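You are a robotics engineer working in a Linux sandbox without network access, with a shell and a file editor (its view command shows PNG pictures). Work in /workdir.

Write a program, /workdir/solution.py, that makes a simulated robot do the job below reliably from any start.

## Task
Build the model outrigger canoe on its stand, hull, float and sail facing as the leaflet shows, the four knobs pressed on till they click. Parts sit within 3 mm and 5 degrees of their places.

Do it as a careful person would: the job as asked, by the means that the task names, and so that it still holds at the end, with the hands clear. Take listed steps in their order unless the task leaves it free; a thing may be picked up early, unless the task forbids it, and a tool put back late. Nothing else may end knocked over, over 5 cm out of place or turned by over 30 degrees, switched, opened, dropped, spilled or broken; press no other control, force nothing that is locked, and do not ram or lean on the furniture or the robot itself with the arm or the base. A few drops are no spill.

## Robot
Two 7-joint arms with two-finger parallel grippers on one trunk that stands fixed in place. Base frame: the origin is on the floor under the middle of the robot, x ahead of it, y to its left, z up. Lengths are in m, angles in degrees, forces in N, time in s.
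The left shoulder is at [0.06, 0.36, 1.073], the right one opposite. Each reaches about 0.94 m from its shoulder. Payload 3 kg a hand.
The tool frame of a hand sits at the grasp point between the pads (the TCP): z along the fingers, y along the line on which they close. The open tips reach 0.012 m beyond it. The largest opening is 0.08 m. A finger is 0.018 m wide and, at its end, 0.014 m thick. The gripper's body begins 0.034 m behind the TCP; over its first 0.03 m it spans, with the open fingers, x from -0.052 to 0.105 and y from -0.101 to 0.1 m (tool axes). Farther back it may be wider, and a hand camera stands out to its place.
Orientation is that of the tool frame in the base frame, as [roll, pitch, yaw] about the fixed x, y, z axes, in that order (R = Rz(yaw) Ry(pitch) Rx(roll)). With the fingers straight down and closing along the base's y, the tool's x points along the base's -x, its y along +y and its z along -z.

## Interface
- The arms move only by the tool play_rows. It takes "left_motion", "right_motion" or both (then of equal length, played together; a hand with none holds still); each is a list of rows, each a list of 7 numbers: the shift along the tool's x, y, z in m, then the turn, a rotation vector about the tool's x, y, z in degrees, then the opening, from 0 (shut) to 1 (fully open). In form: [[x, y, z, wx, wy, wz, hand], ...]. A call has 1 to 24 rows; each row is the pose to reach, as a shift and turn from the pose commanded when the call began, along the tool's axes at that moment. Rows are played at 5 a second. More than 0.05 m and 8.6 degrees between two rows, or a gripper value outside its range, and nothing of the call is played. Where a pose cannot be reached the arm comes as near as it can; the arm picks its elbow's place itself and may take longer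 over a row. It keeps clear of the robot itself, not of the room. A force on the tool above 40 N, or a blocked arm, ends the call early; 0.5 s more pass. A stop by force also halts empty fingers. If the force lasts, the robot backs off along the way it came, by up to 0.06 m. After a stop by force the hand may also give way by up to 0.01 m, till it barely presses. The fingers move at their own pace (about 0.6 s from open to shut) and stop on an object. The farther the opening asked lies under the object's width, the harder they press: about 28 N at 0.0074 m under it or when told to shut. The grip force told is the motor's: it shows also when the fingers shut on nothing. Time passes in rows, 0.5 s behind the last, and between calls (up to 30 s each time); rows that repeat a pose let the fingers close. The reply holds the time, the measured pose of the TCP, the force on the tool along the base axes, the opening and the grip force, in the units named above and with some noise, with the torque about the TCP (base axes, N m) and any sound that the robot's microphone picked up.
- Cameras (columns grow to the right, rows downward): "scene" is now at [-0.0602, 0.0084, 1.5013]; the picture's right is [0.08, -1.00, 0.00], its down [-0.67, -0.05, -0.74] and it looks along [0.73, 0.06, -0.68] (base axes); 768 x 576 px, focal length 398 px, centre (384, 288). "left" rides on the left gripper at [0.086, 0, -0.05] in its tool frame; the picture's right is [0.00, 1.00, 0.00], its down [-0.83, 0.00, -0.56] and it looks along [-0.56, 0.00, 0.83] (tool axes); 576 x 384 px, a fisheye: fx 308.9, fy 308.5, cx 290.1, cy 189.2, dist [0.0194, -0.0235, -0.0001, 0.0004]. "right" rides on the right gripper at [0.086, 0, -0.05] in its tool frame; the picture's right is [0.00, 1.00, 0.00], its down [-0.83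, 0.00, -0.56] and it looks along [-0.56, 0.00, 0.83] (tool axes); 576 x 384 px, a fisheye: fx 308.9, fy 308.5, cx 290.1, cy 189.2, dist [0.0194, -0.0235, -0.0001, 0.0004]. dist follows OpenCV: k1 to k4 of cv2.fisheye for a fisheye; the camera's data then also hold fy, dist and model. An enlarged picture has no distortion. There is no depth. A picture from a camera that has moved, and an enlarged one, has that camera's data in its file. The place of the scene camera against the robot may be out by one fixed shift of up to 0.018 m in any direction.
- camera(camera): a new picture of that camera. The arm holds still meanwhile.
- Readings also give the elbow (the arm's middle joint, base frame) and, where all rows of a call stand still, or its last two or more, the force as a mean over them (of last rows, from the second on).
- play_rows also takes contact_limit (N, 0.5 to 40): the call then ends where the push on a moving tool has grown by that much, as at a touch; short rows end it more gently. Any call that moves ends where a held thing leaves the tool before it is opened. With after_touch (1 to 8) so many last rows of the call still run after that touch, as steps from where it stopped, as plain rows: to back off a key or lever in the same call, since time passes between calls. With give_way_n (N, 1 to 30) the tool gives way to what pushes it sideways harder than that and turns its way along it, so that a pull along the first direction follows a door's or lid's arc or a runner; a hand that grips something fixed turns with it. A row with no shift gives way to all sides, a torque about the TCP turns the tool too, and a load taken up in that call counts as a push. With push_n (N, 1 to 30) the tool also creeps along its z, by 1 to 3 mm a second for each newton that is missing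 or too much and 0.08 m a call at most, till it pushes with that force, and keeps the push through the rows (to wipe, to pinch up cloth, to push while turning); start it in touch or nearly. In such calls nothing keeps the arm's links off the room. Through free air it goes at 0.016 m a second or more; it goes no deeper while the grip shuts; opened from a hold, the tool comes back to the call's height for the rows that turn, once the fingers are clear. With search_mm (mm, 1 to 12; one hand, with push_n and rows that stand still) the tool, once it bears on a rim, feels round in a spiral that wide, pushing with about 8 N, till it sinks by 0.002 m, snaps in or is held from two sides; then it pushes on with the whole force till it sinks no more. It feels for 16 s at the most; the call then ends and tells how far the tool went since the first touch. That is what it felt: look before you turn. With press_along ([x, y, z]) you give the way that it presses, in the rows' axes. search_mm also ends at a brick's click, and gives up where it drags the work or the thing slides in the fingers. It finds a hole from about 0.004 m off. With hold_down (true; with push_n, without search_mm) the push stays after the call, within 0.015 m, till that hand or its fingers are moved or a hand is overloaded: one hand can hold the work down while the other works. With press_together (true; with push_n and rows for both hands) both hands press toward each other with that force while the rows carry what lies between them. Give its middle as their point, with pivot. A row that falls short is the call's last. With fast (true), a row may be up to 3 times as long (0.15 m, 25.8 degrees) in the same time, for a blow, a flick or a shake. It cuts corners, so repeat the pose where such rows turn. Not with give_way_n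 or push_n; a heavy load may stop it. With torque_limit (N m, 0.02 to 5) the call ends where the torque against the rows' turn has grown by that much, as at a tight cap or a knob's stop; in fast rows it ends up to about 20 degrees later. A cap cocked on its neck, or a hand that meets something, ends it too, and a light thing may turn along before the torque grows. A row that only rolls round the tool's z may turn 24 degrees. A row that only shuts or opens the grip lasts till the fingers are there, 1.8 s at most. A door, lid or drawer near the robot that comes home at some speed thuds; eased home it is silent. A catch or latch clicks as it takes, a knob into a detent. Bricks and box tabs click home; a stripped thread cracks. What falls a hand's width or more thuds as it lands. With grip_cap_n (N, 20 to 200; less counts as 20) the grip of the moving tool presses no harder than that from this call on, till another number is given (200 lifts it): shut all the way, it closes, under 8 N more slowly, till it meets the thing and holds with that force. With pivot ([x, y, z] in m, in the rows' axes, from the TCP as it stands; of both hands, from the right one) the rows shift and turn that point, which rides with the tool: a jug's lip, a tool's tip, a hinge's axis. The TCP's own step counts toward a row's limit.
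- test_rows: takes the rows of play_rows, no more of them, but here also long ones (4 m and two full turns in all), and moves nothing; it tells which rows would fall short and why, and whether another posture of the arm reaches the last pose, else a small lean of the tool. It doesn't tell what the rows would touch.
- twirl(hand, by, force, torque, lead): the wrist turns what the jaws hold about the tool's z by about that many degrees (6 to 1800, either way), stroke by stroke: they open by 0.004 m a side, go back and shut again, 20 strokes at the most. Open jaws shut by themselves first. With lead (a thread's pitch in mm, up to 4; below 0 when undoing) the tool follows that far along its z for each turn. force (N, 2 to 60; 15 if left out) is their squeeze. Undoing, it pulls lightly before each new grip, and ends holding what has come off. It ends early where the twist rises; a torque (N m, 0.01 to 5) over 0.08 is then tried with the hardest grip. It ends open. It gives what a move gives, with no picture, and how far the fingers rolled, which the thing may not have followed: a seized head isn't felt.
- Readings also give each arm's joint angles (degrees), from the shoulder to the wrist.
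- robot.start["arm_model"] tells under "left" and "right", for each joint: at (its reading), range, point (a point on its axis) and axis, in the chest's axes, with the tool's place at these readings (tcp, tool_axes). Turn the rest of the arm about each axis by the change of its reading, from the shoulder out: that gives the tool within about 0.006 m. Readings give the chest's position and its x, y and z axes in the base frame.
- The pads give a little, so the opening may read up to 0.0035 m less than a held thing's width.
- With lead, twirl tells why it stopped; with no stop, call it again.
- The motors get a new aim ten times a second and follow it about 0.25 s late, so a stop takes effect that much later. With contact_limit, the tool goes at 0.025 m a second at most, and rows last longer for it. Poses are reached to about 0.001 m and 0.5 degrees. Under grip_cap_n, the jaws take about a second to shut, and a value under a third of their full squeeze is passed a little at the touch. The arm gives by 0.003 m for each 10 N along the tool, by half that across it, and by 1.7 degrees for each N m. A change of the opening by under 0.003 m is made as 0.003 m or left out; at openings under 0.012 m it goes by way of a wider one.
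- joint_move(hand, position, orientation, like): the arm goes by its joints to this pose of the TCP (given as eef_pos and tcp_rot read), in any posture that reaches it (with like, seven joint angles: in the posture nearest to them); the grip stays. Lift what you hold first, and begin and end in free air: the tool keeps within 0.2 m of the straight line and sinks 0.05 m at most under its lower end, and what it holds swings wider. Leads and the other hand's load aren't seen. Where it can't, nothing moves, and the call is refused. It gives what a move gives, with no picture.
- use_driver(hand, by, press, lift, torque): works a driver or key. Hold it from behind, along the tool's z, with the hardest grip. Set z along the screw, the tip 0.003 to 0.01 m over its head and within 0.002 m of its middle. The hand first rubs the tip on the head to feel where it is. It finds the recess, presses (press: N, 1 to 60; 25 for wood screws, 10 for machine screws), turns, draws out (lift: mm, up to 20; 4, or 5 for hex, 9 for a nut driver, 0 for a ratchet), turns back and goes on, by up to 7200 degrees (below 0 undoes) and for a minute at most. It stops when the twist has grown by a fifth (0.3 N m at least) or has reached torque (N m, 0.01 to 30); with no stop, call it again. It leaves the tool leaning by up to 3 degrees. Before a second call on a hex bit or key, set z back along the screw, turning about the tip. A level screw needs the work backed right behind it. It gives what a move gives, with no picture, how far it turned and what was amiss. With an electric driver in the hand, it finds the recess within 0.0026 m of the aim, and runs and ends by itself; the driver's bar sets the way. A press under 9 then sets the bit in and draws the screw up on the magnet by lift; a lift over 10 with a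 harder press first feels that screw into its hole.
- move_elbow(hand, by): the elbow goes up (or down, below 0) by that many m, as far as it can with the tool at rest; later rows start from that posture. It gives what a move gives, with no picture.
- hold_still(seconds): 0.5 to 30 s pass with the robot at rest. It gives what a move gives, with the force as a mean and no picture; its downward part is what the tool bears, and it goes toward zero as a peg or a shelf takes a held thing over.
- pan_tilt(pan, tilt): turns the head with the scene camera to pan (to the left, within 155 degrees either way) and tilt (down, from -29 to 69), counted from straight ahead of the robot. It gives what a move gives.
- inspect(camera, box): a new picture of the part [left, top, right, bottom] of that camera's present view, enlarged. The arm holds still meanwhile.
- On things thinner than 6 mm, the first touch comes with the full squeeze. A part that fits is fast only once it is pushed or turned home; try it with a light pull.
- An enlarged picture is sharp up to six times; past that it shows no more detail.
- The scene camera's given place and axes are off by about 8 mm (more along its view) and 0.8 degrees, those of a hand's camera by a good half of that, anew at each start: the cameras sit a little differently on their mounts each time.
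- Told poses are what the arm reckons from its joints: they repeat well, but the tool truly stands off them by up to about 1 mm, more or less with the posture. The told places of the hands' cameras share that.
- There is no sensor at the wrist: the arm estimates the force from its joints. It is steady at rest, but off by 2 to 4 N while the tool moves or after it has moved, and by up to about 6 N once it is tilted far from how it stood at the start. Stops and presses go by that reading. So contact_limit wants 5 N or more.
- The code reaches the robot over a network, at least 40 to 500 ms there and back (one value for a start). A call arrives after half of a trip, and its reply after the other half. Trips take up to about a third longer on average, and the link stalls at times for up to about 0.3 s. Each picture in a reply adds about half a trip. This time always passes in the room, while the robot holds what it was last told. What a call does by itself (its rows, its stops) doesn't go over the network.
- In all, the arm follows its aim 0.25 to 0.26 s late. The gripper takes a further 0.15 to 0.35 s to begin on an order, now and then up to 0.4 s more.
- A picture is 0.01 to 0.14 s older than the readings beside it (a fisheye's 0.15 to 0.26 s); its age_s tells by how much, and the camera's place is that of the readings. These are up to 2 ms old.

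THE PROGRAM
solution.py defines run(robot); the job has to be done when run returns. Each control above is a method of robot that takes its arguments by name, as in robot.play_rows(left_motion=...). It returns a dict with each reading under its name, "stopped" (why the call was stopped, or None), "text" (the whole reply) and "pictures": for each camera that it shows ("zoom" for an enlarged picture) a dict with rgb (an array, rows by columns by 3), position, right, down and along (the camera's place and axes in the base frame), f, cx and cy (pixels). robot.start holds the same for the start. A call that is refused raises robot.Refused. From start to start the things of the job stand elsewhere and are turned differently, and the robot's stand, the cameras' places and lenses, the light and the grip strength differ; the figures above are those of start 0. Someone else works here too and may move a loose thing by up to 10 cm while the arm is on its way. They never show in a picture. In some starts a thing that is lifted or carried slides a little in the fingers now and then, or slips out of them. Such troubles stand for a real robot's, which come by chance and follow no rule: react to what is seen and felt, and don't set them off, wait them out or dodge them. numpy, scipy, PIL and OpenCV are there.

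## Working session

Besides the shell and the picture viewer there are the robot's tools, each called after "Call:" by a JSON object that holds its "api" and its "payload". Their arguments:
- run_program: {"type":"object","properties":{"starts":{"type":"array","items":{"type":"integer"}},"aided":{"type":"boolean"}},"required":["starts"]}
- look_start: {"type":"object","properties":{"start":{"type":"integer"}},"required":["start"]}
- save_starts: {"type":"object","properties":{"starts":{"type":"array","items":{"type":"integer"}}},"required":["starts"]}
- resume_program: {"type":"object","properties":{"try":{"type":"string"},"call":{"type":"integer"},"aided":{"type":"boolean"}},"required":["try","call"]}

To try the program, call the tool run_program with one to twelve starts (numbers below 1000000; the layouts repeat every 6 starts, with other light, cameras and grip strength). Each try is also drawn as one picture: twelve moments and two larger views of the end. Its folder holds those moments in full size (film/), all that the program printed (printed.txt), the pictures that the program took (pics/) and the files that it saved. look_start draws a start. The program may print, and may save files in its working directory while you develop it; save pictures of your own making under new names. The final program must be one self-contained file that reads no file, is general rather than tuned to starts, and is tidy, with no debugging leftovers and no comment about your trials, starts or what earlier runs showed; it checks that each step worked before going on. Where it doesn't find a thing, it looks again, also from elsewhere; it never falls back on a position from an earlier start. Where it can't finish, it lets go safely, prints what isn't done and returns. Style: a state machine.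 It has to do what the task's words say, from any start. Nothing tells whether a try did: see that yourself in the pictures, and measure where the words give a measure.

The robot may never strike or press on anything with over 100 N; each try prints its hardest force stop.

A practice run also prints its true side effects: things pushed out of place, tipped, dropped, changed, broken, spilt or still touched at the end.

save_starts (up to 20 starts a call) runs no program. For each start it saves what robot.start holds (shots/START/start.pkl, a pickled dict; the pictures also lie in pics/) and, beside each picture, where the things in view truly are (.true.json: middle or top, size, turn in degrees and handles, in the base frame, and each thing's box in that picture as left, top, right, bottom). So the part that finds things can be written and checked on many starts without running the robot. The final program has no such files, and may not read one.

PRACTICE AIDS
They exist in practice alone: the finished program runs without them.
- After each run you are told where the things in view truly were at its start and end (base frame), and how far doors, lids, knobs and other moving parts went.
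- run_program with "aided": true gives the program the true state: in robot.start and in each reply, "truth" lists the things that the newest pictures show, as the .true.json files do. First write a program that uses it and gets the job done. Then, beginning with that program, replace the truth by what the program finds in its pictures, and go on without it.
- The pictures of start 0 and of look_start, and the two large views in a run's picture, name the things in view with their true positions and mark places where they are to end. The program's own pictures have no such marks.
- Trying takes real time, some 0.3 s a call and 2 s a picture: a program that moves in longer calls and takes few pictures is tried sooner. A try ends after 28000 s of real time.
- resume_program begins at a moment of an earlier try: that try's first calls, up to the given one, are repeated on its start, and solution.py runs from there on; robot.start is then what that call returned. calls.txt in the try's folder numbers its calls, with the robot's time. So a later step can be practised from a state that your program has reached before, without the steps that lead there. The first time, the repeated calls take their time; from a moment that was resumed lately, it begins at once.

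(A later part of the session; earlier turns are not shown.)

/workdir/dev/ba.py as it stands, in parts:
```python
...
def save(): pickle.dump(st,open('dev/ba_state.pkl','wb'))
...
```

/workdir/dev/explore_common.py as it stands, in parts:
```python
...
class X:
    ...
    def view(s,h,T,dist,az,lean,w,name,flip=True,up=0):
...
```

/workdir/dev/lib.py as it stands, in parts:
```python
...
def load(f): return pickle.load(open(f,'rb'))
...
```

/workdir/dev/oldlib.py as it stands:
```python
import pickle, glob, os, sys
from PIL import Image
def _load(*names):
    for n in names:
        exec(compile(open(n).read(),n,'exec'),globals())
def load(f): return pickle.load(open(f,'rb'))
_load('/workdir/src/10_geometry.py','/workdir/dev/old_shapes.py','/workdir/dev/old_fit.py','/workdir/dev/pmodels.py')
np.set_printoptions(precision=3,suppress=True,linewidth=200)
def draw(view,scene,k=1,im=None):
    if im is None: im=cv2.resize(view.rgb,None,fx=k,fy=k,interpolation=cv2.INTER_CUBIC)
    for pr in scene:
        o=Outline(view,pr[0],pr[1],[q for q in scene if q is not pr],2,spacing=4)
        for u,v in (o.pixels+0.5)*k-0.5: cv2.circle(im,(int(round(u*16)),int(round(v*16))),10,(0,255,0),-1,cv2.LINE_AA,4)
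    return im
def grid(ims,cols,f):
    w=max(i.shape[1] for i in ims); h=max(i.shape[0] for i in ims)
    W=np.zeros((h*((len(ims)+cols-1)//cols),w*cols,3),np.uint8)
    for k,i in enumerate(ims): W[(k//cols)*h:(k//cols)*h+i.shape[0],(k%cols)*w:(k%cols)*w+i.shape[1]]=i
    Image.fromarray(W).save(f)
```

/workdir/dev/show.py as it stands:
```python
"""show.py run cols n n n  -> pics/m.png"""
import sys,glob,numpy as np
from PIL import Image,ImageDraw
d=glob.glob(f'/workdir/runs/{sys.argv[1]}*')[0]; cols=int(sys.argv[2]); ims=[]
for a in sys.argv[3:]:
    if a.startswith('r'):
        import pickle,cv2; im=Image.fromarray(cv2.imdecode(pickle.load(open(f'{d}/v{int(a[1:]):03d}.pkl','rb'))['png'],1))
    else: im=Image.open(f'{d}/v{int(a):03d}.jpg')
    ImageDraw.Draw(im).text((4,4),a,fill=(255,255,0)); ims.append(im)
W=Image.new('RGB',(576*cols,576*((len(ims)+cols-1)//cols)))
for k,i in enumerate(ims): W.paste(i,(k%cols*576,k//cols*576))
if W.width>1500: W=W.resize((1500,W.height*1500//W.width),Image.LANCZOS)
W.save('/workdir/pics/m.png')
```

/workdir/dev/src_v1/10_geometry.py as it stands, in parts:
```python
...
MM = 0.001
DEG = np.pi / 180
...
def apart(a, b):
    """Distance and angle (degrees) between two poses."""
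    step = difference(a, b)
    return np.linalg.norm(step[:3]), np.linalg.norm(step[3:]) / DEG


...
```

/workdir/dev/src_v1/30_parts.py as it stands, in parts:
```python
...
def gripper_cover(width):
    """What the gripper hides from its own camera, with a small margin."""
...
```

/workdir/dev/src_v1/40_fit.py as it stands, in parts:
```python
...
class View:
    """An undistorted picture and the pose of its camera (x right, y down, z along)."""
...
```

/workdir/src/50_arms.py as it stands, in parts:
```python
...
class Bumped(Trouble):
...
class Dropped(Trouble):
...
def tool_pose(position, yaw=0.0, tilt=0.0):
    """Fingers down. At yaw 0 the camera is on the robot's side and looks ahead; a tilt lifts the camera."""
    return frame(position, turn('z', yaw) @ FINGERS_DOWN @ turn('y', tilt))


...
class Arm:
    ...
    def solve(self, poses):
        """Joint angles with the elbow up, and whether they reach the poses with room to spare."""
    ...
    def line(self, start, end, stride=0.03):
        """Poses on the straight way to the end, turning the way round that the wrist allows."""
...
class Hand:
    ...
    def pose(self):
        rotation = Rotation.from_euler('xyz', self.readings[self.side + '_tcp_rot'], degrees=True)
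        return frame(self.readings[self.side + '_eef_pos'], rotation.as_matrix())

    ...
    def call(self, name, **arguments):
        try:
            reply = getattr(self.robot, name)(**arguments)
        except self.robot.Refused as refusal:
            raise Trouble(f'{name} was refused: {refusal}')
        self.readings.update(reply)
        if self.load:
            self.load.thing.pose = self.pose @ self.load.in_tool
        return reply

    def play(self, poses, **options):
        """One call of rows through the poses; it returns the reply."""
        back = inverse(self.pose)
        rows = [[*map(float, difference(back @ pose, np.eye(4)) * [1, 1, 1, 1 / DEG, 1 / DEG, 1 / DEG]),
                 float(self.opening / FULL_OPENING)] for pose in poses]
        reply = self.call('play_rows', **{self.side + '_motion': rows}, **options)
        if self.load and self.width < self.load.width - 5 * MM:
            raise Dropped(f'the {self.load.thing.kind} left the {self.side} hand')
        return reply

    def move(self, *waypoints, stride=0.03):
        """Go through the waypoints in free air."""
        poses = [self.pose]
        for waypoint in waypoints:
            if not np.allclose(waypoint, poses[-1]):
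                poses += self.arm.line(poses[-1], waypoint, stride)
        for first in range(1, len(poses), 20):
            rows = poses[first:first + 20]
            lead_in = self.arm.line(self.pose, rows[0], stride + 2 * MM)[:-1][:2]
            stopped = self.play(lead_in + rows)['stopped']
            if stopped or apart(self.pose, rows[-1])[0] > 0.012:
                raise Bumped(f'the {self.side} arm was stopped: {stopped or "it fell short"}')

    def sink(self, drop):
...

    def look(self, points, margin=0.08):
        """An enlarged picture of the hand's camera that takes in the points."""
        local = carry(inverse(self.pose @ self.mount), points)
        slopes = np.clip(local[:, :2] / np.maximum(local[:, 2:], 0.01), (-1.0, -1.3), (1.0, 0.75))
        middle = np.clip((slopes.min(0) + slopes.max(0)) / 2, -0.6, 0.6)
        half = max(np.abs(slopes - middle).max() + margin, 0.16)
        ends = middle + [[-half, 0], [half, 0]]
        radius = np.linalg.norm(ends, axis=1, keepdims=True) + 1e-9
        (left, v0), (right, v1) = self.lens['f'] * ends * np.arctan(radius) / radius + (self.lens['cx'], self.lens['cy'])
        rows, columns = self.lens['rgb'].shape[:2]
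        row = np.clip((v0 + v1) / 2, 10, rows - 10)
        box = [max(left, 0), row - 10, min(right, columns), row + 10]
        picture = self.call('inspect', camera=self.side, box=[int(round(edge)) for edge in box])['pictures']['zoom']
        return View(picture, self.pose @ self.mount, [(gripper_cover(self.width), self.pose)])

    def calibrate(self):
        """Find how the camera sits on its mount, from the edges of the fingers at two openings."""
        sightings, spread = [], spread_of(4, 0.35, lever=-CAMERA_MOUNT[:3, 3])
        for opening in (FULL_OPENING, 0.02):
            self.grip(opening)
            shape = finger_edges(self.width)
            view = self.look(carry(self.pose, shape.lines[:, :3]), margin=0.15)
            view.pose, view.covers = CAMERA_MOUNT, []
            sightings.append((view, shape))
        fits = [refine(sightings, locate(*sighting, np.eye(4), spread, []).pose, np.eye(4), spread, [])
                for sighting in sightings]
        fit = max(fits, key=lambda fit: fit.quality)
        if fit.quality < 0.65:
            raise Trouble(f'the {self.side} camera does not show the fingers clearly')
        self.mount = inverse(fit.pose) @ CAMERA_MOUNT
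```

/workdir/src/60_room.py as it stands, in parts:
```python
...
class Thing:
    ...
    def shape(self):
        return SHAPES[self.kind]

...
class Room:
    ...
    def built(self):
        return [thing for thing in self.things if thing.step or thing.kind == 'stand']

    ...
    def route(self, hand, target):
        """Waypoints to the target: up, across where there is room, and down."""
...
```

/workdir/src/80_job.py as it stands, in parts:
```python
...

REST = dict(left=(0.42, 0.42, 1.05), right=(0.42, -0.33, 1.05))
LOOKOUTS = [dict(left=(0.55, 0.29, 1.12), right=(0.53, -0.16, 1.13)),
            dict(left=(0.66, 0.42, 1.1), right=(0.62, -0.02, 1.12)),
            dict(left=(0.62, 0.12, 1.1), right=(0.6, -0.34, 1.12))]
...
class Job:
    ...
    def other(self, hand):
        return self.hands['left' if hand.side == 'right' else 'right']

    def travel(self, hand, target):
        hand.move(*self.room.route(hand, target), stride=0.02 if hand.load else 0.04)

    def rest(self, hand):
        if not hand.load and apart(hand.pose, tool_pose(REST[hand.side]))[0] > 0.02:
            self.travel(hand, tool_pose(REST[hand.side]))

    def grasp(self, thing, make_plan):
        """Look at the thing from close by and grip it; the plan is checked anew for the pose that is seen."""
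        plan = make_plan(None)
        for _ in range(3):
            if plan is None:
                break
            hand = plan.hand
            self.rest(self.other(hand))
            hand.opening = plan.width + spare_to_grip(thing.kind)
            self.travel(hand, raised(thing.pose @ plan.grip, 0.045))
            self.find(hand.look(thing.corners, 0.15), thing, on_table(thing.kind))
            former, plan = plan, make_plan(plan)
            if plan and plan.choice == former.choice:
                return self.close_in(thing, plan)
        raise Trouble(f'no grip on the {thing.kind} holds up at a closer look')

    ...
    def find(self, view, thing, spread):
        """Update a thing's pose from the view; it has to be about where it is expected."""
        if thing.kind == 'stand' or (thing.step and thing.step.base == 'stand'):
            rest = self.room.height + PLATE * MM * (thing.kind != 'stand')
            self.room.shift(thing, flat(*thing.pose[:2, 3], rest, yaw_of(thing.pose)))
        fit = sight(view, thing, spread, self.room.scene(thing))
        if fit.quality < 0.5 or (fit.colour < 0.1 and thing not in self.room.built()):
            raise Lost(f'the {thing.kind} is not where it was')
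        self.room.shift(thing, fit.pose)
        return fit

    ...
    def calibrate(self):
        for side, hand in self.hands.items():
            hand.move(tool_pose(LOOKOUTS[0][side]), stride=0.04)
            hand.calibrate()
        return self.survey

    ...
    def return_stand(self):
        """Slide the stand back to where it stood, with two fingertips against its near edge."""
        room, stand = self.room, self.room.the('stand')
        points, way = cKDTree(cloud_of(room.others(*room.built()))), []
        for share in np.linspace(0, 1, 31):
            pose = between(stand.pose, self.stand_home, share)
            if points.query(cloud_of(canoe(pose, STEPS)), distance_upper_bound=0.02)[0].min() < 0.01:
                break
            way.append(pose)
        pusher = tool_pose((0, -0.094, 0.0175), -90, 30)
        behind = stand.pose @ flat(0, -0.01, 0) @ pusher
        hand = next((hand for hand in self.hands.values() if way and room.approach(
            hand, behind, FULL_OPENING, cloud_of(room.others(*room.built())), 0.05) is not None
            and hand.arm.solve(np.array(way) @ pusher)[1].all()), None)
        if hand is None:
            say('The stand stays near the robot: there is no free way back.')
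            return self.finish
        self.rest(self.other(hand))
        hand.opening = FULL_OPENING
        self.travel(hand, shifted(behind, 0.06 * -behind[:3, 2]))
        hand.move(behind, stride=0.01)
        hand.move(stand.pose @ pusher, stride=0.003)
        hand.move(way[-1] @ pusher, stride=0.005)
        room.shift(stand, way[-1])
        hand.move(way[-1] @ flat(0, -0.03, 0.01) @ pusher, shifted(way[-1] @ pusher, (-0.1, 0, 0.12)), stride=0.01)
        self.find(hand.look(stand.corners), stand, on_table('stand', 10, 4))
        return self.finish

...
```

Call:
{"api": "run_program", "payload": {"starts": [0]}}

```text
start 0: the program ran to its end; ended at 54 s after 22 calls; force stops 0; side effects: none; picture: runs/030_start0/film.png
truly, at the start (base frame, m): canoe stand middle [0.804, 0.092, 0.751], turned -93.0 degrees; canoe hull middle [0.643, 0.061, 0.772], turned -81.0 degrees; outrigger float middle [0.865, 0.28, 0.772], turned 0.0 degrees; canoe sail middle [0.852, -0.254, 0.859], turned 155.0 degrees; deck cover middle [0.826, 0.35, 0.763], turned 163.0 degrees; canoe seat middle [0.606, 0.308, 0.749], turned -85.0 degrees; cross boom middle [0.788, -0.093, 0.745], turned -10.0 degrees; deck cover middle [0.842, 0.444, 0.763], turned 35.0 degrees; canoe seat middle [0.707, 0.4, 0.749], turned -92.0 degrees; cross boom middle [0.809, -0.151, 0.745], turned 2.0 degrees; boom knob middle [0.655, -0.194, 0.747], turned 160.0 degrees; boom knob middle [0.641, -0.245, 0.747], turned 145.0 degrees; boom knob middle [0.697, -0.166, 0.747], turned 165.0 degrees; boom knob middle [0.706, -0.224, 0.747], turned 162.0 degrees; mast holder middle [0.796, -0.229, 0.756], turned 155.0 degrees; leaflet middle [1.037, 0.025, 0.873], turned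 -88.0 degrees
truly, at the end (base frame, m): canoe stand middle [0.804, 0.092, 0.751], turned -93.0 degrees; canoe hull middle [0.643, 0.061, 0.772], turned -81.0 degrees; outrigger float middle [0.865, 0.28, 0.772], turned 0.0 degrees; canoe sail middle [0.852, -0.254, 0.859], turned 155.0 degrees; deck cover middle [0.826, 0.35, 0.763], turned 163.0 degrees; canoe seat middle [0.606, 0.308, 0.749], turned -85.0 degrees; cross boom middle [0.788, -0.093, 0.745], turned -10.0 degrees; deck cover middle [0.842, 0.444, 0.763], turned 35.0 degrees; canoe seat middle [0.707, 0.4, 0.749], turned -92.0 degrees; cross boom middle [0.809, -0.151, 0.745], turned 2.0 degrees; boom knob middle [0.655, -0.194, 0.747], turned 160.0 degrees; boom knob middle [0.641, -0.245, 0.747], turned 145.0 degrees; boom knob middle [0.697, -0.166, 0.747], turned 165.0 degrees; boom knob middle [0.706, -0.224, 0.747], turned 162.0 degrees; mast holder middle [0.796, -0.229, 0.756], turned 155.0 degrees
drifted 16.4 [ 600.8 -340.1 1118.5] [ -8. -12.  10. 130.   2.  43.   1.] ik [  2. -12.   0. 130.  -1.  43.   3.] None
jm in place 17.8 [ 600.7 -339.6 1118.7] [  2. -12.   0. 130.  -1.  43.   3.] ik [  2. -12.   0. 130.  -1.  43.   3.] None
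time_s: 17.8
left_eef_pos: [0.4207, 0.4198, 1.05]
left_tcp_rot: [-180.0, 0.0, 180.0]
left_ft_force: [1.2, -0.9, 0.6]
left_torque: [0.07, 0.1, 0.09]
le
drifted 33.0 [619.8 -99.7 899.6] [  9.  25.  17. 112. -10.  44.  32.] ik [ 25.  24.   0. 112.  -0.  44.  25.] None
elbow up 34.1 [ 619.6 -100.7  899.4] [  9.  25.  17. 112. -10.  44.  32.] ik [ 25.  24.   0. 112.  -0.  44.  25.] None
time_s: 34.1
left_eef_pos: [0.4208, 0.4196, 1.0501]
left_tcp_rot: [-180.0, 0.0, 180.0]
left_ft_force: [1.6, -1.4, -0.2]
left_torque: [0.15, 0.14, -0.1
elbow down 35.7 [ 619.9 -101.4  899.2] [-16.  32.  44. 111. -30.  48.  44.] ik [ 25.  24.   0. 112.  -0.  44.  25.] None
jm in place 38.0 [ 620.6 -101.3  899.6] [ 24.  24.   0. 112.  -1.  44.  26.] ik [ 25.  24.   0. 112.  -1.  44.  25.] None
jm rest 40.6 [ 419.5 -330.8 1050.3] [  4. -32.   0. 153.  -0.  59.   5.] ik [  5. -32.   0. 153.  -0.  59.   5.] None
jm far 43.6 [660.    0.4 950.3] [ 31.  34.   0.  89.  -0.  58. -59.] ik [ 31.  33.   0.  89.   0.  58. -59.] None
jm far 47.5 [ 600.  -300.1  919.9] [  9.  12.  -3. 128.   1.  40.  66.] ik [  6.  11.   0. 128.   0.  40.  66.] None
jm far 54.0 [ 600.3 -299.8  920.3] [   2.   12.    4.  128.   -2.   40. -162.] ik [   6.   11.    0.  128.   -0.   40. -163.] None
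```

```bash
cd /workdir && sed -n '/== pick float/,/== survey/p' runs/029_start12/log.txt | cut -c1-260 | head -40; grep -h "fit .* q" runs/029_start1*/log.txt | awk '{k=$2; n[k]++; q[k]+=$4; if(!(k in m)||$4<m[k]) m[k]=$4} END{for(k in n) print k,n[k],q[k]/n[k],m[k]}'
```

```text
== pick float (call 79, 34s cpu)
c80 134.5 play_rows r 15  [ 418.8 -329.8 1048.9] yaw 0 F [0.6 0.  0.5] w 56.0 g 0 j3 7 j7 0 ey -0.34 
c81 138.7 play_rows l 14  [849.4 278.6 807.7] yaw 1 F [-1.5 -0.7  1. ] w 35.6 g 0 j3 -3 j7 6 ey 0.32 
c82 view 28 left f=260
   fit float q 0.59 c 0.73 n 284 d [-0.16  1.07 -0.08  0.01 -0.   -0.38] sd 0.07 at [864.2 279.9 739.9] 0.0 [-0. -0.]
c83 140.3 play_rows l 1  [849.5 279.9 789.9] yaw 0 F [-0.3  0.8 -0.2] w 35.6 g 0 j3 -3 j7 5 ey 0.32 
c84 view 29 left f=250
   fit float q 0.57 c 0.70 n 306 d [ 0.42  0.13 -0.06  0.01  0.03  0.02] sd 0.06 at [864.6 280.  739.9] 0.1 [ 0. -0.]
c85 141.9 play_rows l 2  [849.4 279.7 776.2] yaw 0 F [ 0.4 -0.5  1.4] w 35.6 g 0 j3 -3 j7 5 ey 0.32 
c86 143.1 play_rows l 3  [849.2 279.9 763.2] yaw -0 F [-0.1  1.3  1.5] w 35.6 g 0 j3 -3 j7 5 ey 0.33 
c87 144.5 play_rows l 2  [849.3 279.9 763.4] yaw -0 F [-0.5  0.9  0.6] w 22.4 g 44 j3 -3 j7 5 ey 0.33 
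c88 145.7 play_rows l 3  [849.6 280.  782.8] yaw -0 F [-0.6  1.4 -0.1] w 22.4 g 44 j3 -3 j7 5 ey 0.32 
c89 view 30 left f=233
   fit float q 0.69 c 0.86 n 291 d [-1.44  0.24 -2.9   0.29  0.81  0.06] sd 0.19 at [863.6 280.2 756.6] 0.1 [ 1.1 -0.3]
   fit float q 0.69 c 0.86 n 290 d [-1.41  0.26 -3.    0.31  0.87  0.07] sd 0.19 at [863.6 280.3 756.5] 0.1 [ 1.2 -0.3]
== bring float (call 89, 37s cpu)
c90 152.0 play_rows l 20  [603.2 159.6 892. ] yaw -55 F [-0.5 -0.3 -0.2] w 22.4 g 44 j3 9 j7 -32 ey 0.31 
c91 154.2 play_rows l 10  [573.8  84.4 838.3] yaw -90 F [ 0.  -1.1  0.4] w 0.0 g 34 j3 13 j7 -55 ey 0.29 stopped in row 9 (left hand): the held thing left the tool; the commanded pose is now the measured one
SAY Trouble: the float left the left hand
== recover float (call 91, 38s cpu)
c92 156.0 play_rows l 6  [573.6  84.6 888.4] yaw -90 F [ 0.9 -0.3  1.5] w 0.0 g 34 j3 15 j7 -57 ey 0.30 
== survey float (call 92, 38s cpu)
stand 39 0.661795 0.44
boom 10 0.773 0.61
seat 45 0.488667 0.33
hull 96 0.811771 0.71
knob 10 0.793 0.66
cover 70 0.777286 0.58
float 53 0.669434 0.49
```

```bash
cd /workdir && cat dev/ba.py dev/pmodels.py | cut -c1-260
```

```text
import sys,time; sys.path.insert(0,'/workdir/dev')
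from oldlib import *
import scipy.sparse as sp, scipy.sparse.linalg as spl
T=0.74
OBJ=[('stand',.804,.092,-93),('hull',.643,.061,-81),('float',.865,.28,0),('cover',.842,.444,35),('cover',.826,.35,163),('seat',.606,.308,-85),('seat',.707,.4,-92),
('boom',.788,-.093,-10),('boom',.809,-.151,2),('knob',.655,-.194,160),('knob',.641,-.245,145),('knob',.697,-.166,165),('knob',.706,-.224,162),('holder',.796,-.229,155)]
files=[f for f in sorted(glob.glob('runs/007_start0/[lr]_*.pkl')) if not any(k in f for k in('fing','held','under','sailabove','sailS'))]
pics=[load(f) for f in files]; views=[View(p) for p in pics]; told=[v.pose.copy() for v in views]
hand=[0 if p['name'][0]=='l' else 1 for p in pics]
NOM=frame((0.086,0,-0.0507),np.c_[[0,1,0],[-.8273,0,-.5618],[-.5618,0,.8273]])
cov=Shape()
for e in(-1,1):
    cov.box((-13,13),sorted((e*38,e*58)),(-10,14),'x'); cov.box((-14,14),sorted((e*44,e*70)),(-36,-6),'x')
cov.box((-25,25),(-101,101),(-100,-32),'x'); cov.finish()
try: st=load('dev/ba_state.pkl')
except: st=dict(mount=[np.eye(4),np.eye(4)],corr=[np.zeros(6) for v in views],poses=[flat(x,y,T,a) for n,x,y,a in OBJ],P=dict(P0))
for k in P0: st['P'].setdefault(k,P0[k])
FIXED=set('st_L st_W h_x1 h_x2 h_x3 h_x4 h_x5 f_x1 f_x2 f_x3 f_x5 f_x6 f_x7 c_x0 c_x1 c_x2 c_x3 k_hole'.split())|{k for k in P0 if k[:3] in('pad','fin')}
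def setviews():
    for v,t,h,c in zip(views,told,hand,st['corr']):
        v.pose=nudged(t,c)@st['mount'][h]
        v.covers=[(cov,t@inverse(NOM))]
def step(sig_mm,free_views,free_dims,free_poses=True):
    setviews(); P=st['P']; M=pmodels(P)
    names=[k for k in P0 if k not in FIXED] if free_dims else []
    dL={}
    for j,k in enumerate(names):
        Q=dict(P); Q[k]+=0.01; M2=pmodels(Q)
        for n in M:
            d=(M2[n].lines[:,:6]-M[n].lines[:,:6])/0.01
            if np.abs(d).max()>1e-9: dL.setdefault(n,[]).append((j,d))
    scene=[(M[o[0]],p) for o,p in zip(OBJ,st['poses'])]
    nv,no=len(views),len(OBJ); iM,iV,iO,iZ=0,12,12+6*nv,12+6*nv+3*no; iD=iZ+1; N=iD+len(names)
    H=np.zeros((N,N)); g=np.zeros(N); res=[]
    for vi,v in enumerate(views):
        for oi,pr in enumerate(scene):
            c=carry(pr[1],pr[0].middle); d=(c-v.pose[:3,3])@v.pose[:3,2]
            if d<0.05 or d>0.42: continue
            ppm=v.f/d*MM; sig=max(sig_mm*ppm,0.7); 
            o=Outline(v,pr[0],pr[1],[q for q in scene if q is not pr],int(3*sig)+2)
            if len(o.line)<8: continue
            off,cl=o.peaks(); k=cl*np.exp(-0.5*(off/sig)**2); w=k.sum(1); r=(k*off).sum(1)/(w+1e-9); w=w/(w+0.15)*o.weight
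            J=o.slopes(pr[1]); Jc=o.slopes(pr[1]).copy()
            pts=carry(pr[1],o.local); s=J[:,:3]
            Jv=-np.c_[s,np.cross(pts-told[vi][:3,3],s)]
            Rv=v.pose[:3,:3]; Jm=-np.c_[s@Rv,np.cross(pts-v.pose[:3,3],s)@Rv]
            cols=[np.arange(6)+6*hand[vi],iV+6*vi+np.arange(6),iO+3*oi+np.arange(3),[iZ]]; B=[Jm,Jv,J[:,[0,1,5]],J[:,2:3]]
            sl=s@pr[1][:3,:3]
            for j,dd in dL.get(OBJ[oi][0],[]):
                dp=dd[o.line,:3]*(1-o.share[:,None])+dd[o.line,3:]*o.share[:,None]
                cols.append([iD+j]); B.append(np.sum(dp*sl,1,keepdims=True))
            cols=np.concatenate(cols); B=np.hstack(B); W=w/(max(0.25*ppm,1.0)**2+0.3*sig**2)
            H[np.ix_(cols,cols)]+=B.T@(B*W[:,None]); g[cols]+=B.T@(W*r); res.append((w.sum(),(w*(r/ppm)**2).sum(),o.weight.sum()))
    pri=np.zeros(N); x0=np.zeros(N)
    pri[:12]=np.tile([5e-3]*3+[.01]*3,2)
    pri[iV:iO]=np.tile([.6e-3]*3+[.1*DEG]*3,nv) if free_views else 1e-7; x0[iV:iO]=np.concatenate(st['corr'])
    pri[iO:iZ]=np.tile([.4e-3,.4e-3,.4*DEG],no) if free_poses else 1e-7
    x0[iO:iZ]=np.concatenate([[p[0,3]-o[1],p[1,3]-o[2],((yaw_of(p)-o[3]+180)%360-180)*DEG] for p,o in zip(st['poses'],OBJ)])
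    pri[iZ]=2e-4; x0[iZ]=st['poses'][0][2,3]-T; pri[iD:]=1.0
    H+=np.diag(pri**-2); g-=x0*pri**-2; dx=np.linalg.solve(H,g)
    for h in(0,1): st['mount'][h]=st['mount'][h]@nudged(np.eye(4),dx[6*h:6*h+6])
    for i in range(nv): st['corr'][i]=st['corr'][i]+dx[iV+6*i:iV+6*i+6]
    for i in range(no): a=dx[iO+3*i:iO+3*i+3]; st['poses'][i]=nudged(st['poses'][i],np.array([a[0],a[1],dx[iZ],0,0,a[2]]))
    for j,k in enumerate(names): P[k]+=dx[iD+j]
    res=np.sum(res,0); print(sig_mm,'rms %.3f inl %.2f'%(np.sqrt(res[1]/res[0]),res[0]/res[2]),[difference(m,np.eye(4))*[1e3,1e3,1e3,57.3,57.3,57.3] for m in st['mount']],flush=True)
def save(): pickle.dump(st,open('dev/ba_state.pkl','wb'))
def show(names,f='pics/m.png',cols=3):
    setviews(); M=pmodels(st['P']); scene=[(M[o[0]],p) for o,p in zip(OBJ,st['poses'])]
    grid([draw(v,scene) for n in names for v,p in zip(views,pics) if p['name']==n],cols,f)
# parametric models, for measuring
P0=dict(
 st_h=14,st_top=23,st_L=260,st_W=160,hc_y=45,hc_l=101.5,hc_w=24,hc_ol=111.5,hc_ow=34,fc_y=-50,fc_l=81.5,fc_w=22,fc_ol=91.5,fc_ow=32,
 h_deck=44,h_w=24,h_x1=100,h_x2=125,h_w2=21.5,h_x3=145,h_w3=17.5,h_x4=165,h_w4=11.5,h_x5=185,h_w5=4,h_bot=10,h_b2=11,h_b3=14,h_b4=22,h_b5=36,h_e=0.7,
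 hk_l=100,hk_w=23,peg_x=125,peg_l=20,peg_w=8,peg_top=54,pin_x=58,pin_r=3,pin_top=64,pin_z1=61,pin_r2=1.8,
 in_w=31,sp0=77,sp1=96,hold=52,ms0=9,ms1=41,ms_x=25,ms_w=11,
 f_r=12,f_z=22,f_rz=12,f_x1=-70,f_x2=-90,f_r2=10.5,f_x3=-110,f_r3=6.5,f_x4=-125,f_r4=2.8,f_x5=70,f_x6=90,f_r6=10.7,f_z6=23,f_x7=110,f_r7=6.5,f_z7=29,f_x8=125,f_r8=2.8,f_z8=37,
 fk_l=80,fk_w=21,fp_r=6,fp_top=44,fpin_x=58,fpin_top=64,fpin_z1=61,
 c_h=12,c_x0=-48,c_w0=21,c_x1=-36,c_w1=20.5,c_x2=-15,c_w2=18,c_x3=10,c_w3=12.2,c_x4=35,c_w4=5,cs_x=-25.5,cs_l=21.2,cs_w=9.2,
 pr_w=8,pr_x0=13,pr_x1=29,pr_z1=24,pr_x2=35,pr_z2=42,pr_x3=42,pr_z3=47,pr_x4=48,pr_z4=40,pr_x5=45,pr_z5=20,pr_x6=35,pr_z6=4,
 s_l=48,s_w=22,s_top=19,s_z=10,sp_l=30.5,sp_w=18.5,
 b_l=145,b_w=14,b_h=10,b_x=47.5,b_r=3.6,
 k_r=8,k_z=11,k_top=15,k_r2=5,k_hole=3,
 m_L=70,m_h=8,m_l=46,m_top=33,m_s=12,
 pad_x=9,pad_t=8.5,pad_z0=-6,pad_z1=12,fin_t=14,fin_z0=-6,fin_z1=11.5,fin_x=8.8,
)
def pmodels(P,names=None):
    globals().update(P); M={}
    want=lambda n: names is None or n in names
    if want('stand'):
        s=Shape(); s.box(span(st_L),span(st_W),(0,st_h),'dark')
        for y,l,w,ol,ow in((hc_y,hc_l,hc_w,hc_ol,hc_ow),(fc_y,fc_l,fc_w,fc_ol,fc_ow)):
            i=s.box(span(ol),span(ow,y),(st_h,st_top),'dark'); s.rim(at_height(rectangle(span(l),span(w,y)),st_top),UP,i)
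        M['stand']=s
    if want('hull'):
        s=Shape(); st=[(h_x1,h_w,h_bot),(h_x2,h_w2,h_b2),(h_x3,h_w3,h_b3),(h_x4,h_w4,h_b4),(h_x5,h_w5,h_b5)]
        st=[(-x,w,b) for x,w,b in st[::-1]]+st; a=np.linspace(0,np.pi,13)
        i=s.loft([[(x,w*np.sign(np.cos(t))*abs(np.cos(t))**h_e,h_deck-(h_deck-b)*abs(np.sin(t))**h_e) for t in a] for x,w,b in st],'brown',crease=45)
        for x in((-sp1,-sp0),(sp0,sp1),(-hold,ms0),(ms1,hold)): s.rim(at_height(rectangle(x,span(in_w)),h_deck),UP,i)
        s.rim(at_height(rectangle(span(ms_w,ms_x),span(ms_w)),h_deck),UP,i)
        s.box(span(hk_l),span(hk_w),(0,16),'brown')
        for e in(-1,1):
            s.box(span(peg_l,e*peg_x),span(peg_w),(h_deck,peg_top),'tan')
            s.lathe(e*pin_x,0,[(h_deck,pin_r),(pin_z1,pin_r),(pin_top,pin_r2)],'tan',crease=50)
        M['hull']=s
    if want('float'):
        s=Shape(); st=[(f_x4,f_r4,f_z),(f_x3,f_r3,f_z),(f_x2,f_r2,f_z),(f_x1,f_r,f_z),(f_x5,f_r,f_z),(f_x6,f_r6,f_z6),(f_x7,f_r7,f_z7),(f_x8,f_r8,f_z8)]
        s.loft([[(x,y,z+c*f_rz/f_r) for y,c in circle(0,0,r)] for x,r,z in st],'tan',convex=False,crease=50)
        s.box(span(fk_l),span(fk_w),(0,16),'tan')
        for e in(-1,1):
            s.lathe(e*fpin_x,0,[(28,fp_r),(fp_top,fp_r)],'tan')
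            s.lathe(e*fpin_x,0,[(fp_top,pin_r),(fpin_z1,pin_r),(fpin_top,pin_r2)],'tan',crease=50)
        M['float']=s
    if want('cover'):
        s=Shape(); side=[(c_x0,c_w0),(c_x1,c_w1),(c_x2,c_w2),(c_x3,c_w3),(c_x4,c_w4)]
        i=s.prism(side+[(x,-y) for x,y in side[::-1]],0,c_h,'yellow')
        s.rim(at_height(rectangle(span(cs_l,cs_x),span(cs_w)),c_h),UP,i)
        s.loft([[(a[0],-pr_w/2,a[1]),(b[0],-pr_w/2,b[1]),(b[0],pr_w/2,b[1]),(a[0],pr_w/2,a[1])] for a,b in
           [((pr_x0,c_h),(pr_x6,pr_z6)),((pr_x1,pr_z1),(pr_x5,pr_z5)),((pr_x2,pr_z2),(pr_x4,pr_z4)),((pr_x3,pr_z3),(pr_x3+.1,pr_z3-.1))]],'yellow',convex=False)
        M['cover']=s
    if want('seat'):
        s=Shape(); s.box(span(s_w),span(s_l),(s_z,s_top),'teal'); s.box(span(sp_w),span(sp_l),(0,s_z),'teal'); M['seat']=s
    if want('boom'):
        s=Shape(); i=s.box(span(b_l),span(b_w),(0,b_h),'brown')
        for e in(-1,1):
            s.rim(at_height(circle(e*b_x,0,b_r),b_h),UP,i); s.rim(at_height(circle(e*b_x,0,b_r),0),-UP,i)
        M['boom']=s
    if want('knob'):
        s=Shape(); i=s.lathe(0,0,[(0,k_r),(k_z,k_r),(k_top,k_r2)],'red'); s.rim(at_height(circle(0,0,k_hole),0),-UP,i); M['knob']=s
    if want('holder'):
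        s=Shape(); s.box(span(m_L),span(m_L),(0,m_h),'brown'); i=s.box(span(m_l),span(m_l),(m_h,m_top),'brown')
        s.rim(at_height(rectangle(span(m_s),span(m_s)),m_top),UP,i); M['holder']=s
    for s in M.values(): s.finish()
    return M
```

```bash
cd /workdir && grep -B1 "fit seat" runs/029_start15/log.txt | cut -c1-150 | head -24; grep -B1 "fit stand" runs/029_start13/log.txt | cut -c1-150 | head -20
```

```text
c135 view 43 left f=869
   fit seat q 0.58 c 1.00 n 281 d [-1.72 -0.99 -0.01  0.   -0.   -0.8 ] sd 0.07 at [825.1 443.3 740. ] -130.3 [-0. -0.]
--
c137 view 44 left f=879
   fit seat q 0.59 c 1.00 n 320 d [-0.31  0.12 -0.01  0.    0.   -0.38] sd 0.07 at [824.8 443.5 740. ] -130.7 [-0. -0.]
--
c142 view 45 left f=632
   fit seat q 0.68 c 1.00 n 245 d [ 0.11  0.06 -0.88 -0.49  0.4   0.28] sd 0.20 at [824.8 443.5 758.9] -130.5 [0.3 0.6]
   fit seat q 0.69 c 1.00 n 245 d [ 0.1   0.12 -0.93 -0.46  0.57  0.52] sd 0.23 at [824.8 443.6 758.8] -130.3 [0.5 0.5]
--
c145 view 46 left f=274
   fit seat q 0.78 c 1.00 n 103 d [-0.    0.82  0.34  2.35 -0.06 -0.21] sd 0.36 at [668.9  -9.1 822.6] 89.5 [-0.2 -2.5]
--
c147 view 47 left f=267
   fit seat q 0.78 c 1.00 n 100 d [-0.08  0.02 -0.05  0.4   0.08 -0.19] sd 0.38 at [669.9  -9.1 807.2] 89.2 [ 0.6 -0.2]
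--
c149 view 48 left f=267
   fit seat q 0.74 c 1.00 n 100 d [ 0.02 -0.08 -0.02 -0.26  0.05 -0.  ] sd 0.38 at [668.7  -9.5 807.5] 89.2 [0.2 0.6]
--
c159 view 49 left f=268
   fit seat q 0.72 c 1.00 n 81 d [ 0.13  0.26  0.09  0.19 -0.13 -0.17] sd 0.46 at [669.7  -9.  798.7] 89.0 [0.1 0.4]
--
   fit hull q 0.77 c 0.86 n 286 d [ 0.61  0.48 -0.01 -0.01  0.   -0.23] sd 0.08 at [670.5  76.5 756. ] -90.7 [0. 0.]
   fit seat q 0.74 c 1.00 n 138 d [ 0.39 -1.18 -0.27 -1.92 -0.57  0.19] sd 0.31 at [669.9  -9.7 791.2] 89.5 [-0.6  1.9]
c46 view 15 left f=263
   fit stand q 0.60 c 0.89 n 696 d [-0.98  0.86 -0.11 -0.01 -0.06 -0.49] sd 0.03 at [829.2  75.2 739.9] -77.1 [-0.1  0. ]
--
c48 view 16 left f=261
   fit stand q 0.44 c 0.84 n 644 d [-1.52  0.3  -0.41  0.03  0.02  0.14] sd 0.05 at [827.7  75.5 739.6] -77.0 [ 0. -0.]
```

```bash
cd /workdir && python3 dev/show.py 029_start15 2 44 45 r44 r45
```

```text
(no output)
```

View /workdir/pics/m.png

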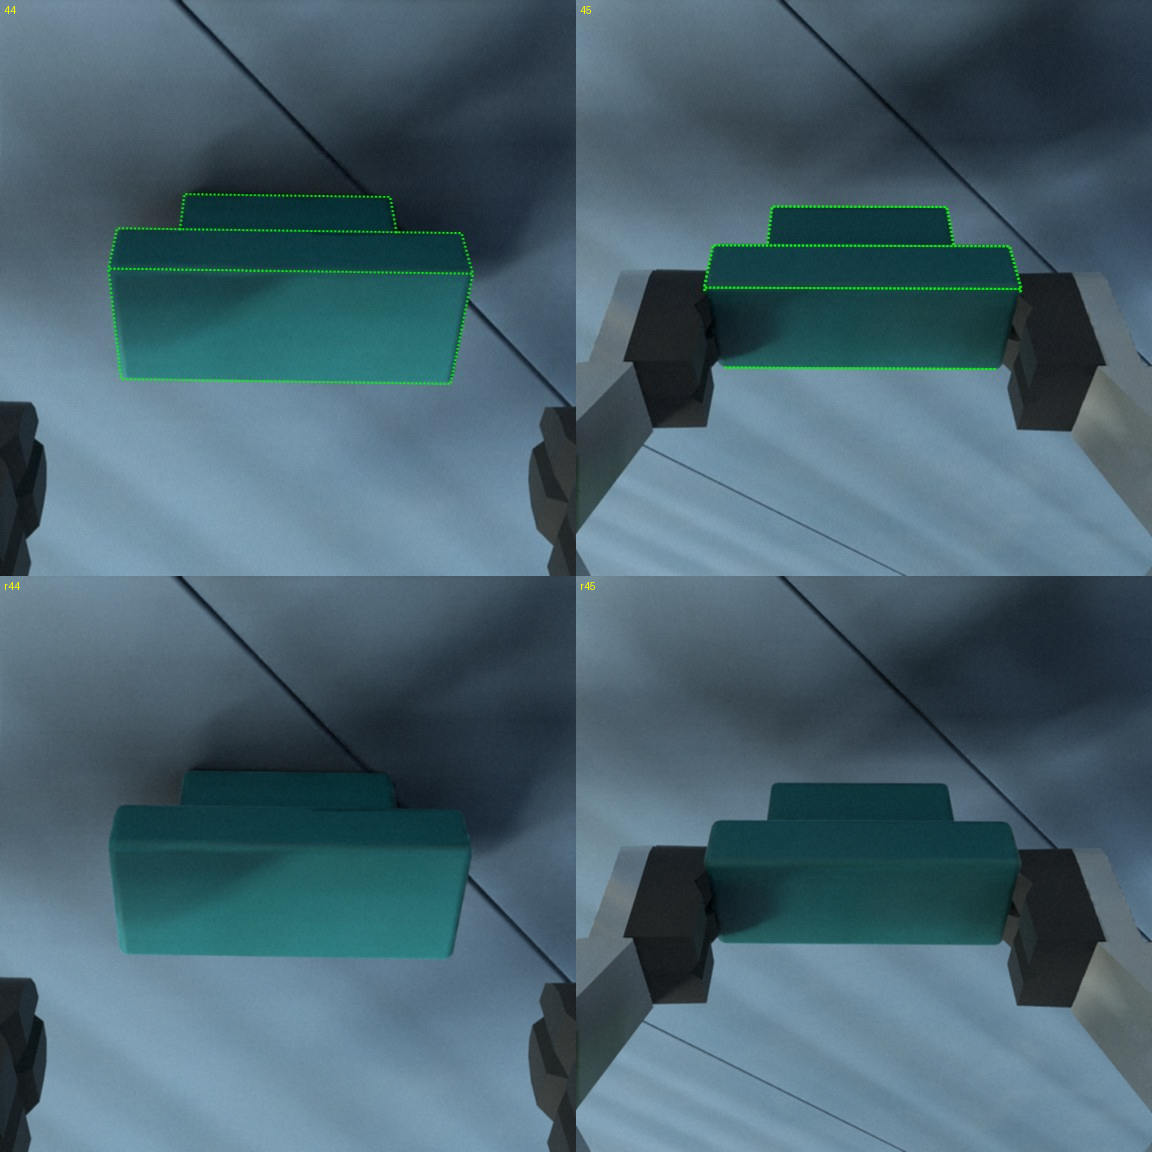

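```bash
cd /workdir && python3 dev/show.py 029_start13 2 15 16 && cp pics/m.png pics/a.png && python3 dev/show.py 029_start12 2 29 30 && python3 -c "
from PIL import Image
a=Image.open('pics/a.png');b=Image.open('pics/m.png');W=Image.new('RGB',(1152,1152));W.paste(a,(0,0));W.paste(b,(0,576));W.save('pics/m.png')"
```

```text
(no output)
```

View /workdir/pics/m.png

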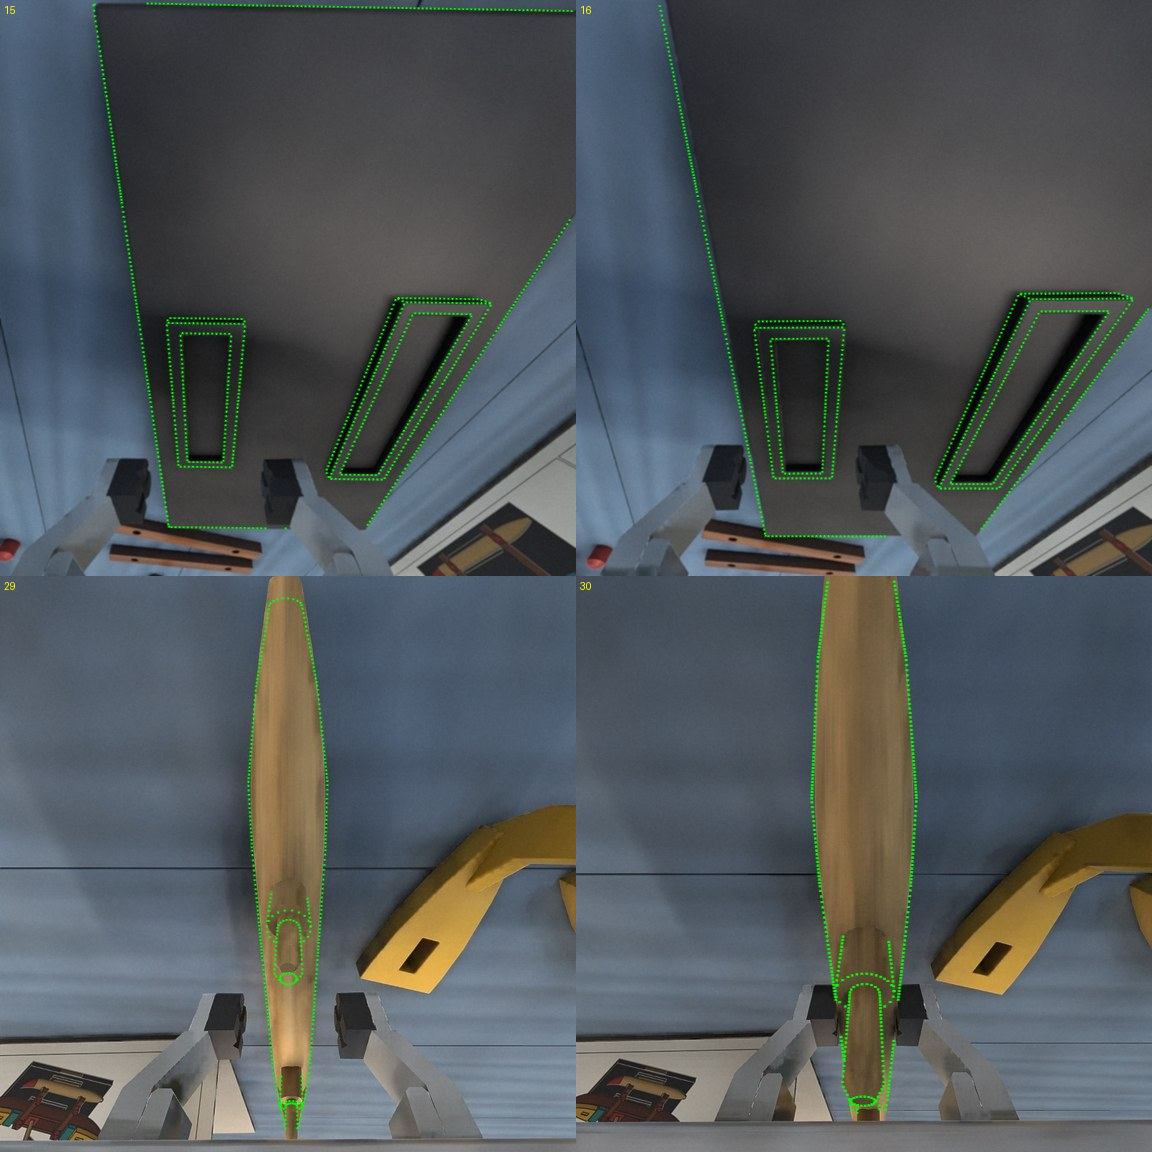

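```bash
cd /workdir && python3 - <<'EOF'
import re
def sub(f,a,b,n=1):
    s=open(f).read(); assert s.count(a)>=1,(f,a); open(f,'w').write(s.replace(a,b) if n==0 else s.replace(a,b,n))
f='src/50_arms.py'
sub(f,'''        if self.load:
            self.load.thing.pose = self.pose @ self.load.in_tool
        return reply
''','''        if self.load:
            self.load.thing.pose = self.pose @ self.load.in_tool
            if self.width < self.load.width - 5 * MM:
                raise Dropped(f'the {self.load.thing.kind} left the {self.side} hand')
        return reply
''')
sub(f,'''        reply = self.call('play_rows', **{self.side + '_motion': rows}, **options)
        if self.load and self.width < self.load.width - 5 * MM:
            raise Dropped(f'the {self.load.thing.kind} left the {self.side} hand')
        return reply
''','''        return self.call('play_rows', **{self.side + '_motion': rows}, **options)
''')
sub(f,'''        for first in range(1, len(poses), 20):
            rows = poses[first:first + 20]
            lead_in = self.arm.line(self.pose, rows[0], stride + 2 * MM)[:-1][:2]
            stopped = self.play(lead_in + rows)['stopped']
            if stopped or apart(self.pose, rows[-1])[0] > 0.012:
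                raise Bumped(f'the {self.side} arm was stopped: {stopped or "it fell short"}')
''','''        count = int(min(0.25 / stride, 20))
        for first in range(1, len(poses), count):
            rows = poses[first:first + count]
            lead_in = self.arm.line(self.pose, rows[0], stride + 2 * MM)[:-1][:2]
            stopped = self.play(lead_in + rows)['stopped']
            if stopped or apart(self.pose, rows[-1])[0] > 0.012:
                raise Bumped(f'the {self.side} arm was stopped: {stopped or "it fell short"}')
            if roomy and abs(self.joints[2]) > 15 * DEG:
                self.straighten()

    def straighten(self):
        """Long moves let the elbow stray sideways, toward the wall; this puts it back on top."""
        joints, reached = self.arm.solve(self.pose[None])
        if reached[0]:
            self.call('joint_move', hand=self.side, position=list(self.readings[self.side + '_eef_pos']),
                      orientation=list(self.readings[self.side + '_tcp_rot']), like=np.degrees(joints[0]).tolist())
''')
sub(f,"def move(self, *waypoints, stride=0.03):","def move(self, *waypoints, stride=0.03, roomy=False):")
sub(f,'''    def look(self, points, margin=0.08):
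        """An enlarged picture of the hand's camera that takes in the points."""''','''    def look(self, points, margin=0.08, detail=3):
        """An enlarged picture of the hand's camera that takes in the points, with at most so many pixels a mm."""''')
sub(f,'''        return View(picture, self.pose @ self.mount, [(gripper_cover(self.width), self.pose)])''','''        shrink = min(1, detail / MM * max(np.median(local[:, 2]), 0.08) / picture['f'])
        size = np.rint(np.array(picture['rgb'].shape[1::-1]) * shrink).astype(int)
        picture = dict({key: picture[key] * size[0] / picture['rgb'].shape[1] for key in ('f', 'cx', 'cy')},
                       rgb=cv2.resize(picture['rgb'], tuple(size), interpolation=cv2.INTER_AREA))
        return View(picture, self.pose @ self.mount, [(gripper_cover(self.width), self.pose)])''')
sub(f,"margin=0.15)\n            view.pose","margin=0.15, detail=20)\n            view.pose")
f='src/80_job.py'
sub(f,"hand.move(*self.room.route(hand, target), stride=0.02 if hand.load else 0.04)","self.rest(self.other(hand))\n        hand.move(*self.room.route(hand, target), stride=0.02 if hand.load else 0.04, roomy=True)")
sub(f,"            self.travel(hand, tool_pose(REST[hand.side]))","            hand.move(*self.room.route(hand, tool_pose(REST[hand.side])), stride=0.04, roomy=True)")
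sub(f,"            self.rest(self.other(hand))\n            hand.opening = plan","            hand.opening = plan")
sub(f,"        self.rest(self.other(hand))\n        hand.opening = FULL","        hand.opening = FULL")
sub(f,"REST = dict(left=(0.42, 0.42, 1.05), right=(0.42, -0.33, 1.05))","REST = dict(left=(0.45, 0.55, 1.05), right=(0.42, -0.36, 1.05))")
sub(f,"hand.move(tool_pose(LOOKOUTS[0][side]), stride=0.04)","hand.move(tool_pose(LOOKOUTS[0][side]), stride=0.04, roomy=True)")
sub(f,"        if fit.quality < 0.5 or (fit.colour < 0.1 and thing not in self.room.built()):","        if fit.quality < 0.35 or (fit.quality + fit.colour < 0.9 and thing not in self.room.built()):")
EOF
grep -n "^==" runs/029_start15/log.txt | sed -n 1,40p | awk '{printf "%s %s %s; ", $2,$3,$5}'; grep -E "^   +(stand|hull|float|cover|seat|boom|knob|holder|sail) \[" runs/029_start15/log.txt | head -16
```

```text
calibrate (call 0s; survey (call 2s; choose (call 12s; pick hull 16,; draw_stand hull 26,; bring hull 40,; align hull 47,; enter hull 50,; seat hull 52,; check hull 55,; choose hull 56,; pick float 56,; bring float 66,; align float 69,; enter float 72,; seat float 74,; check float 77,; choose float 78,; pick bow (call; bring bow (call; align bow (call; enter bow (call; align bow (call; enter bow (call; seat bow (call; check bow (call; choose bow (call; pick stern (call; bring stern (call; align stern (call; enter stern (call; seat stern (call; check stern (call; choose stern (call; pick bow (call; bring bow (call; align bow (call; enter bow (call; seat bow (call; check bow (call;     stand [806.  98. 751.] -97 0 None
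    hull [662.  77. 772.] -91 0 None
    holder [ 837. -227.  756.] -118 0 None
    sail [ 890. -256.  858.] 152 2 None
    float [846. 269. 772.] -2 0 None
    cover [824. 353. 763.] -169 0 None
    cover [724. 469. 763.] 17 0 None
    seat [827. 444. 749.] -129 0 None
    seat [617. 337. 749.] 100 0 None
    boom [874. -83. 745.] -1 0 None
    boom [ 798. -151.  745.] 1 0 None
    knob [ 580. -170.  747.] 97 0 None
    knob [ 675. -148.  747.] 89 0 None
    knob [ 742. -293.  747.] 72 0 None
    knob [723. -78. 747.] 125 0 None
    stand [625.  76. 751.] -90 0 None
```

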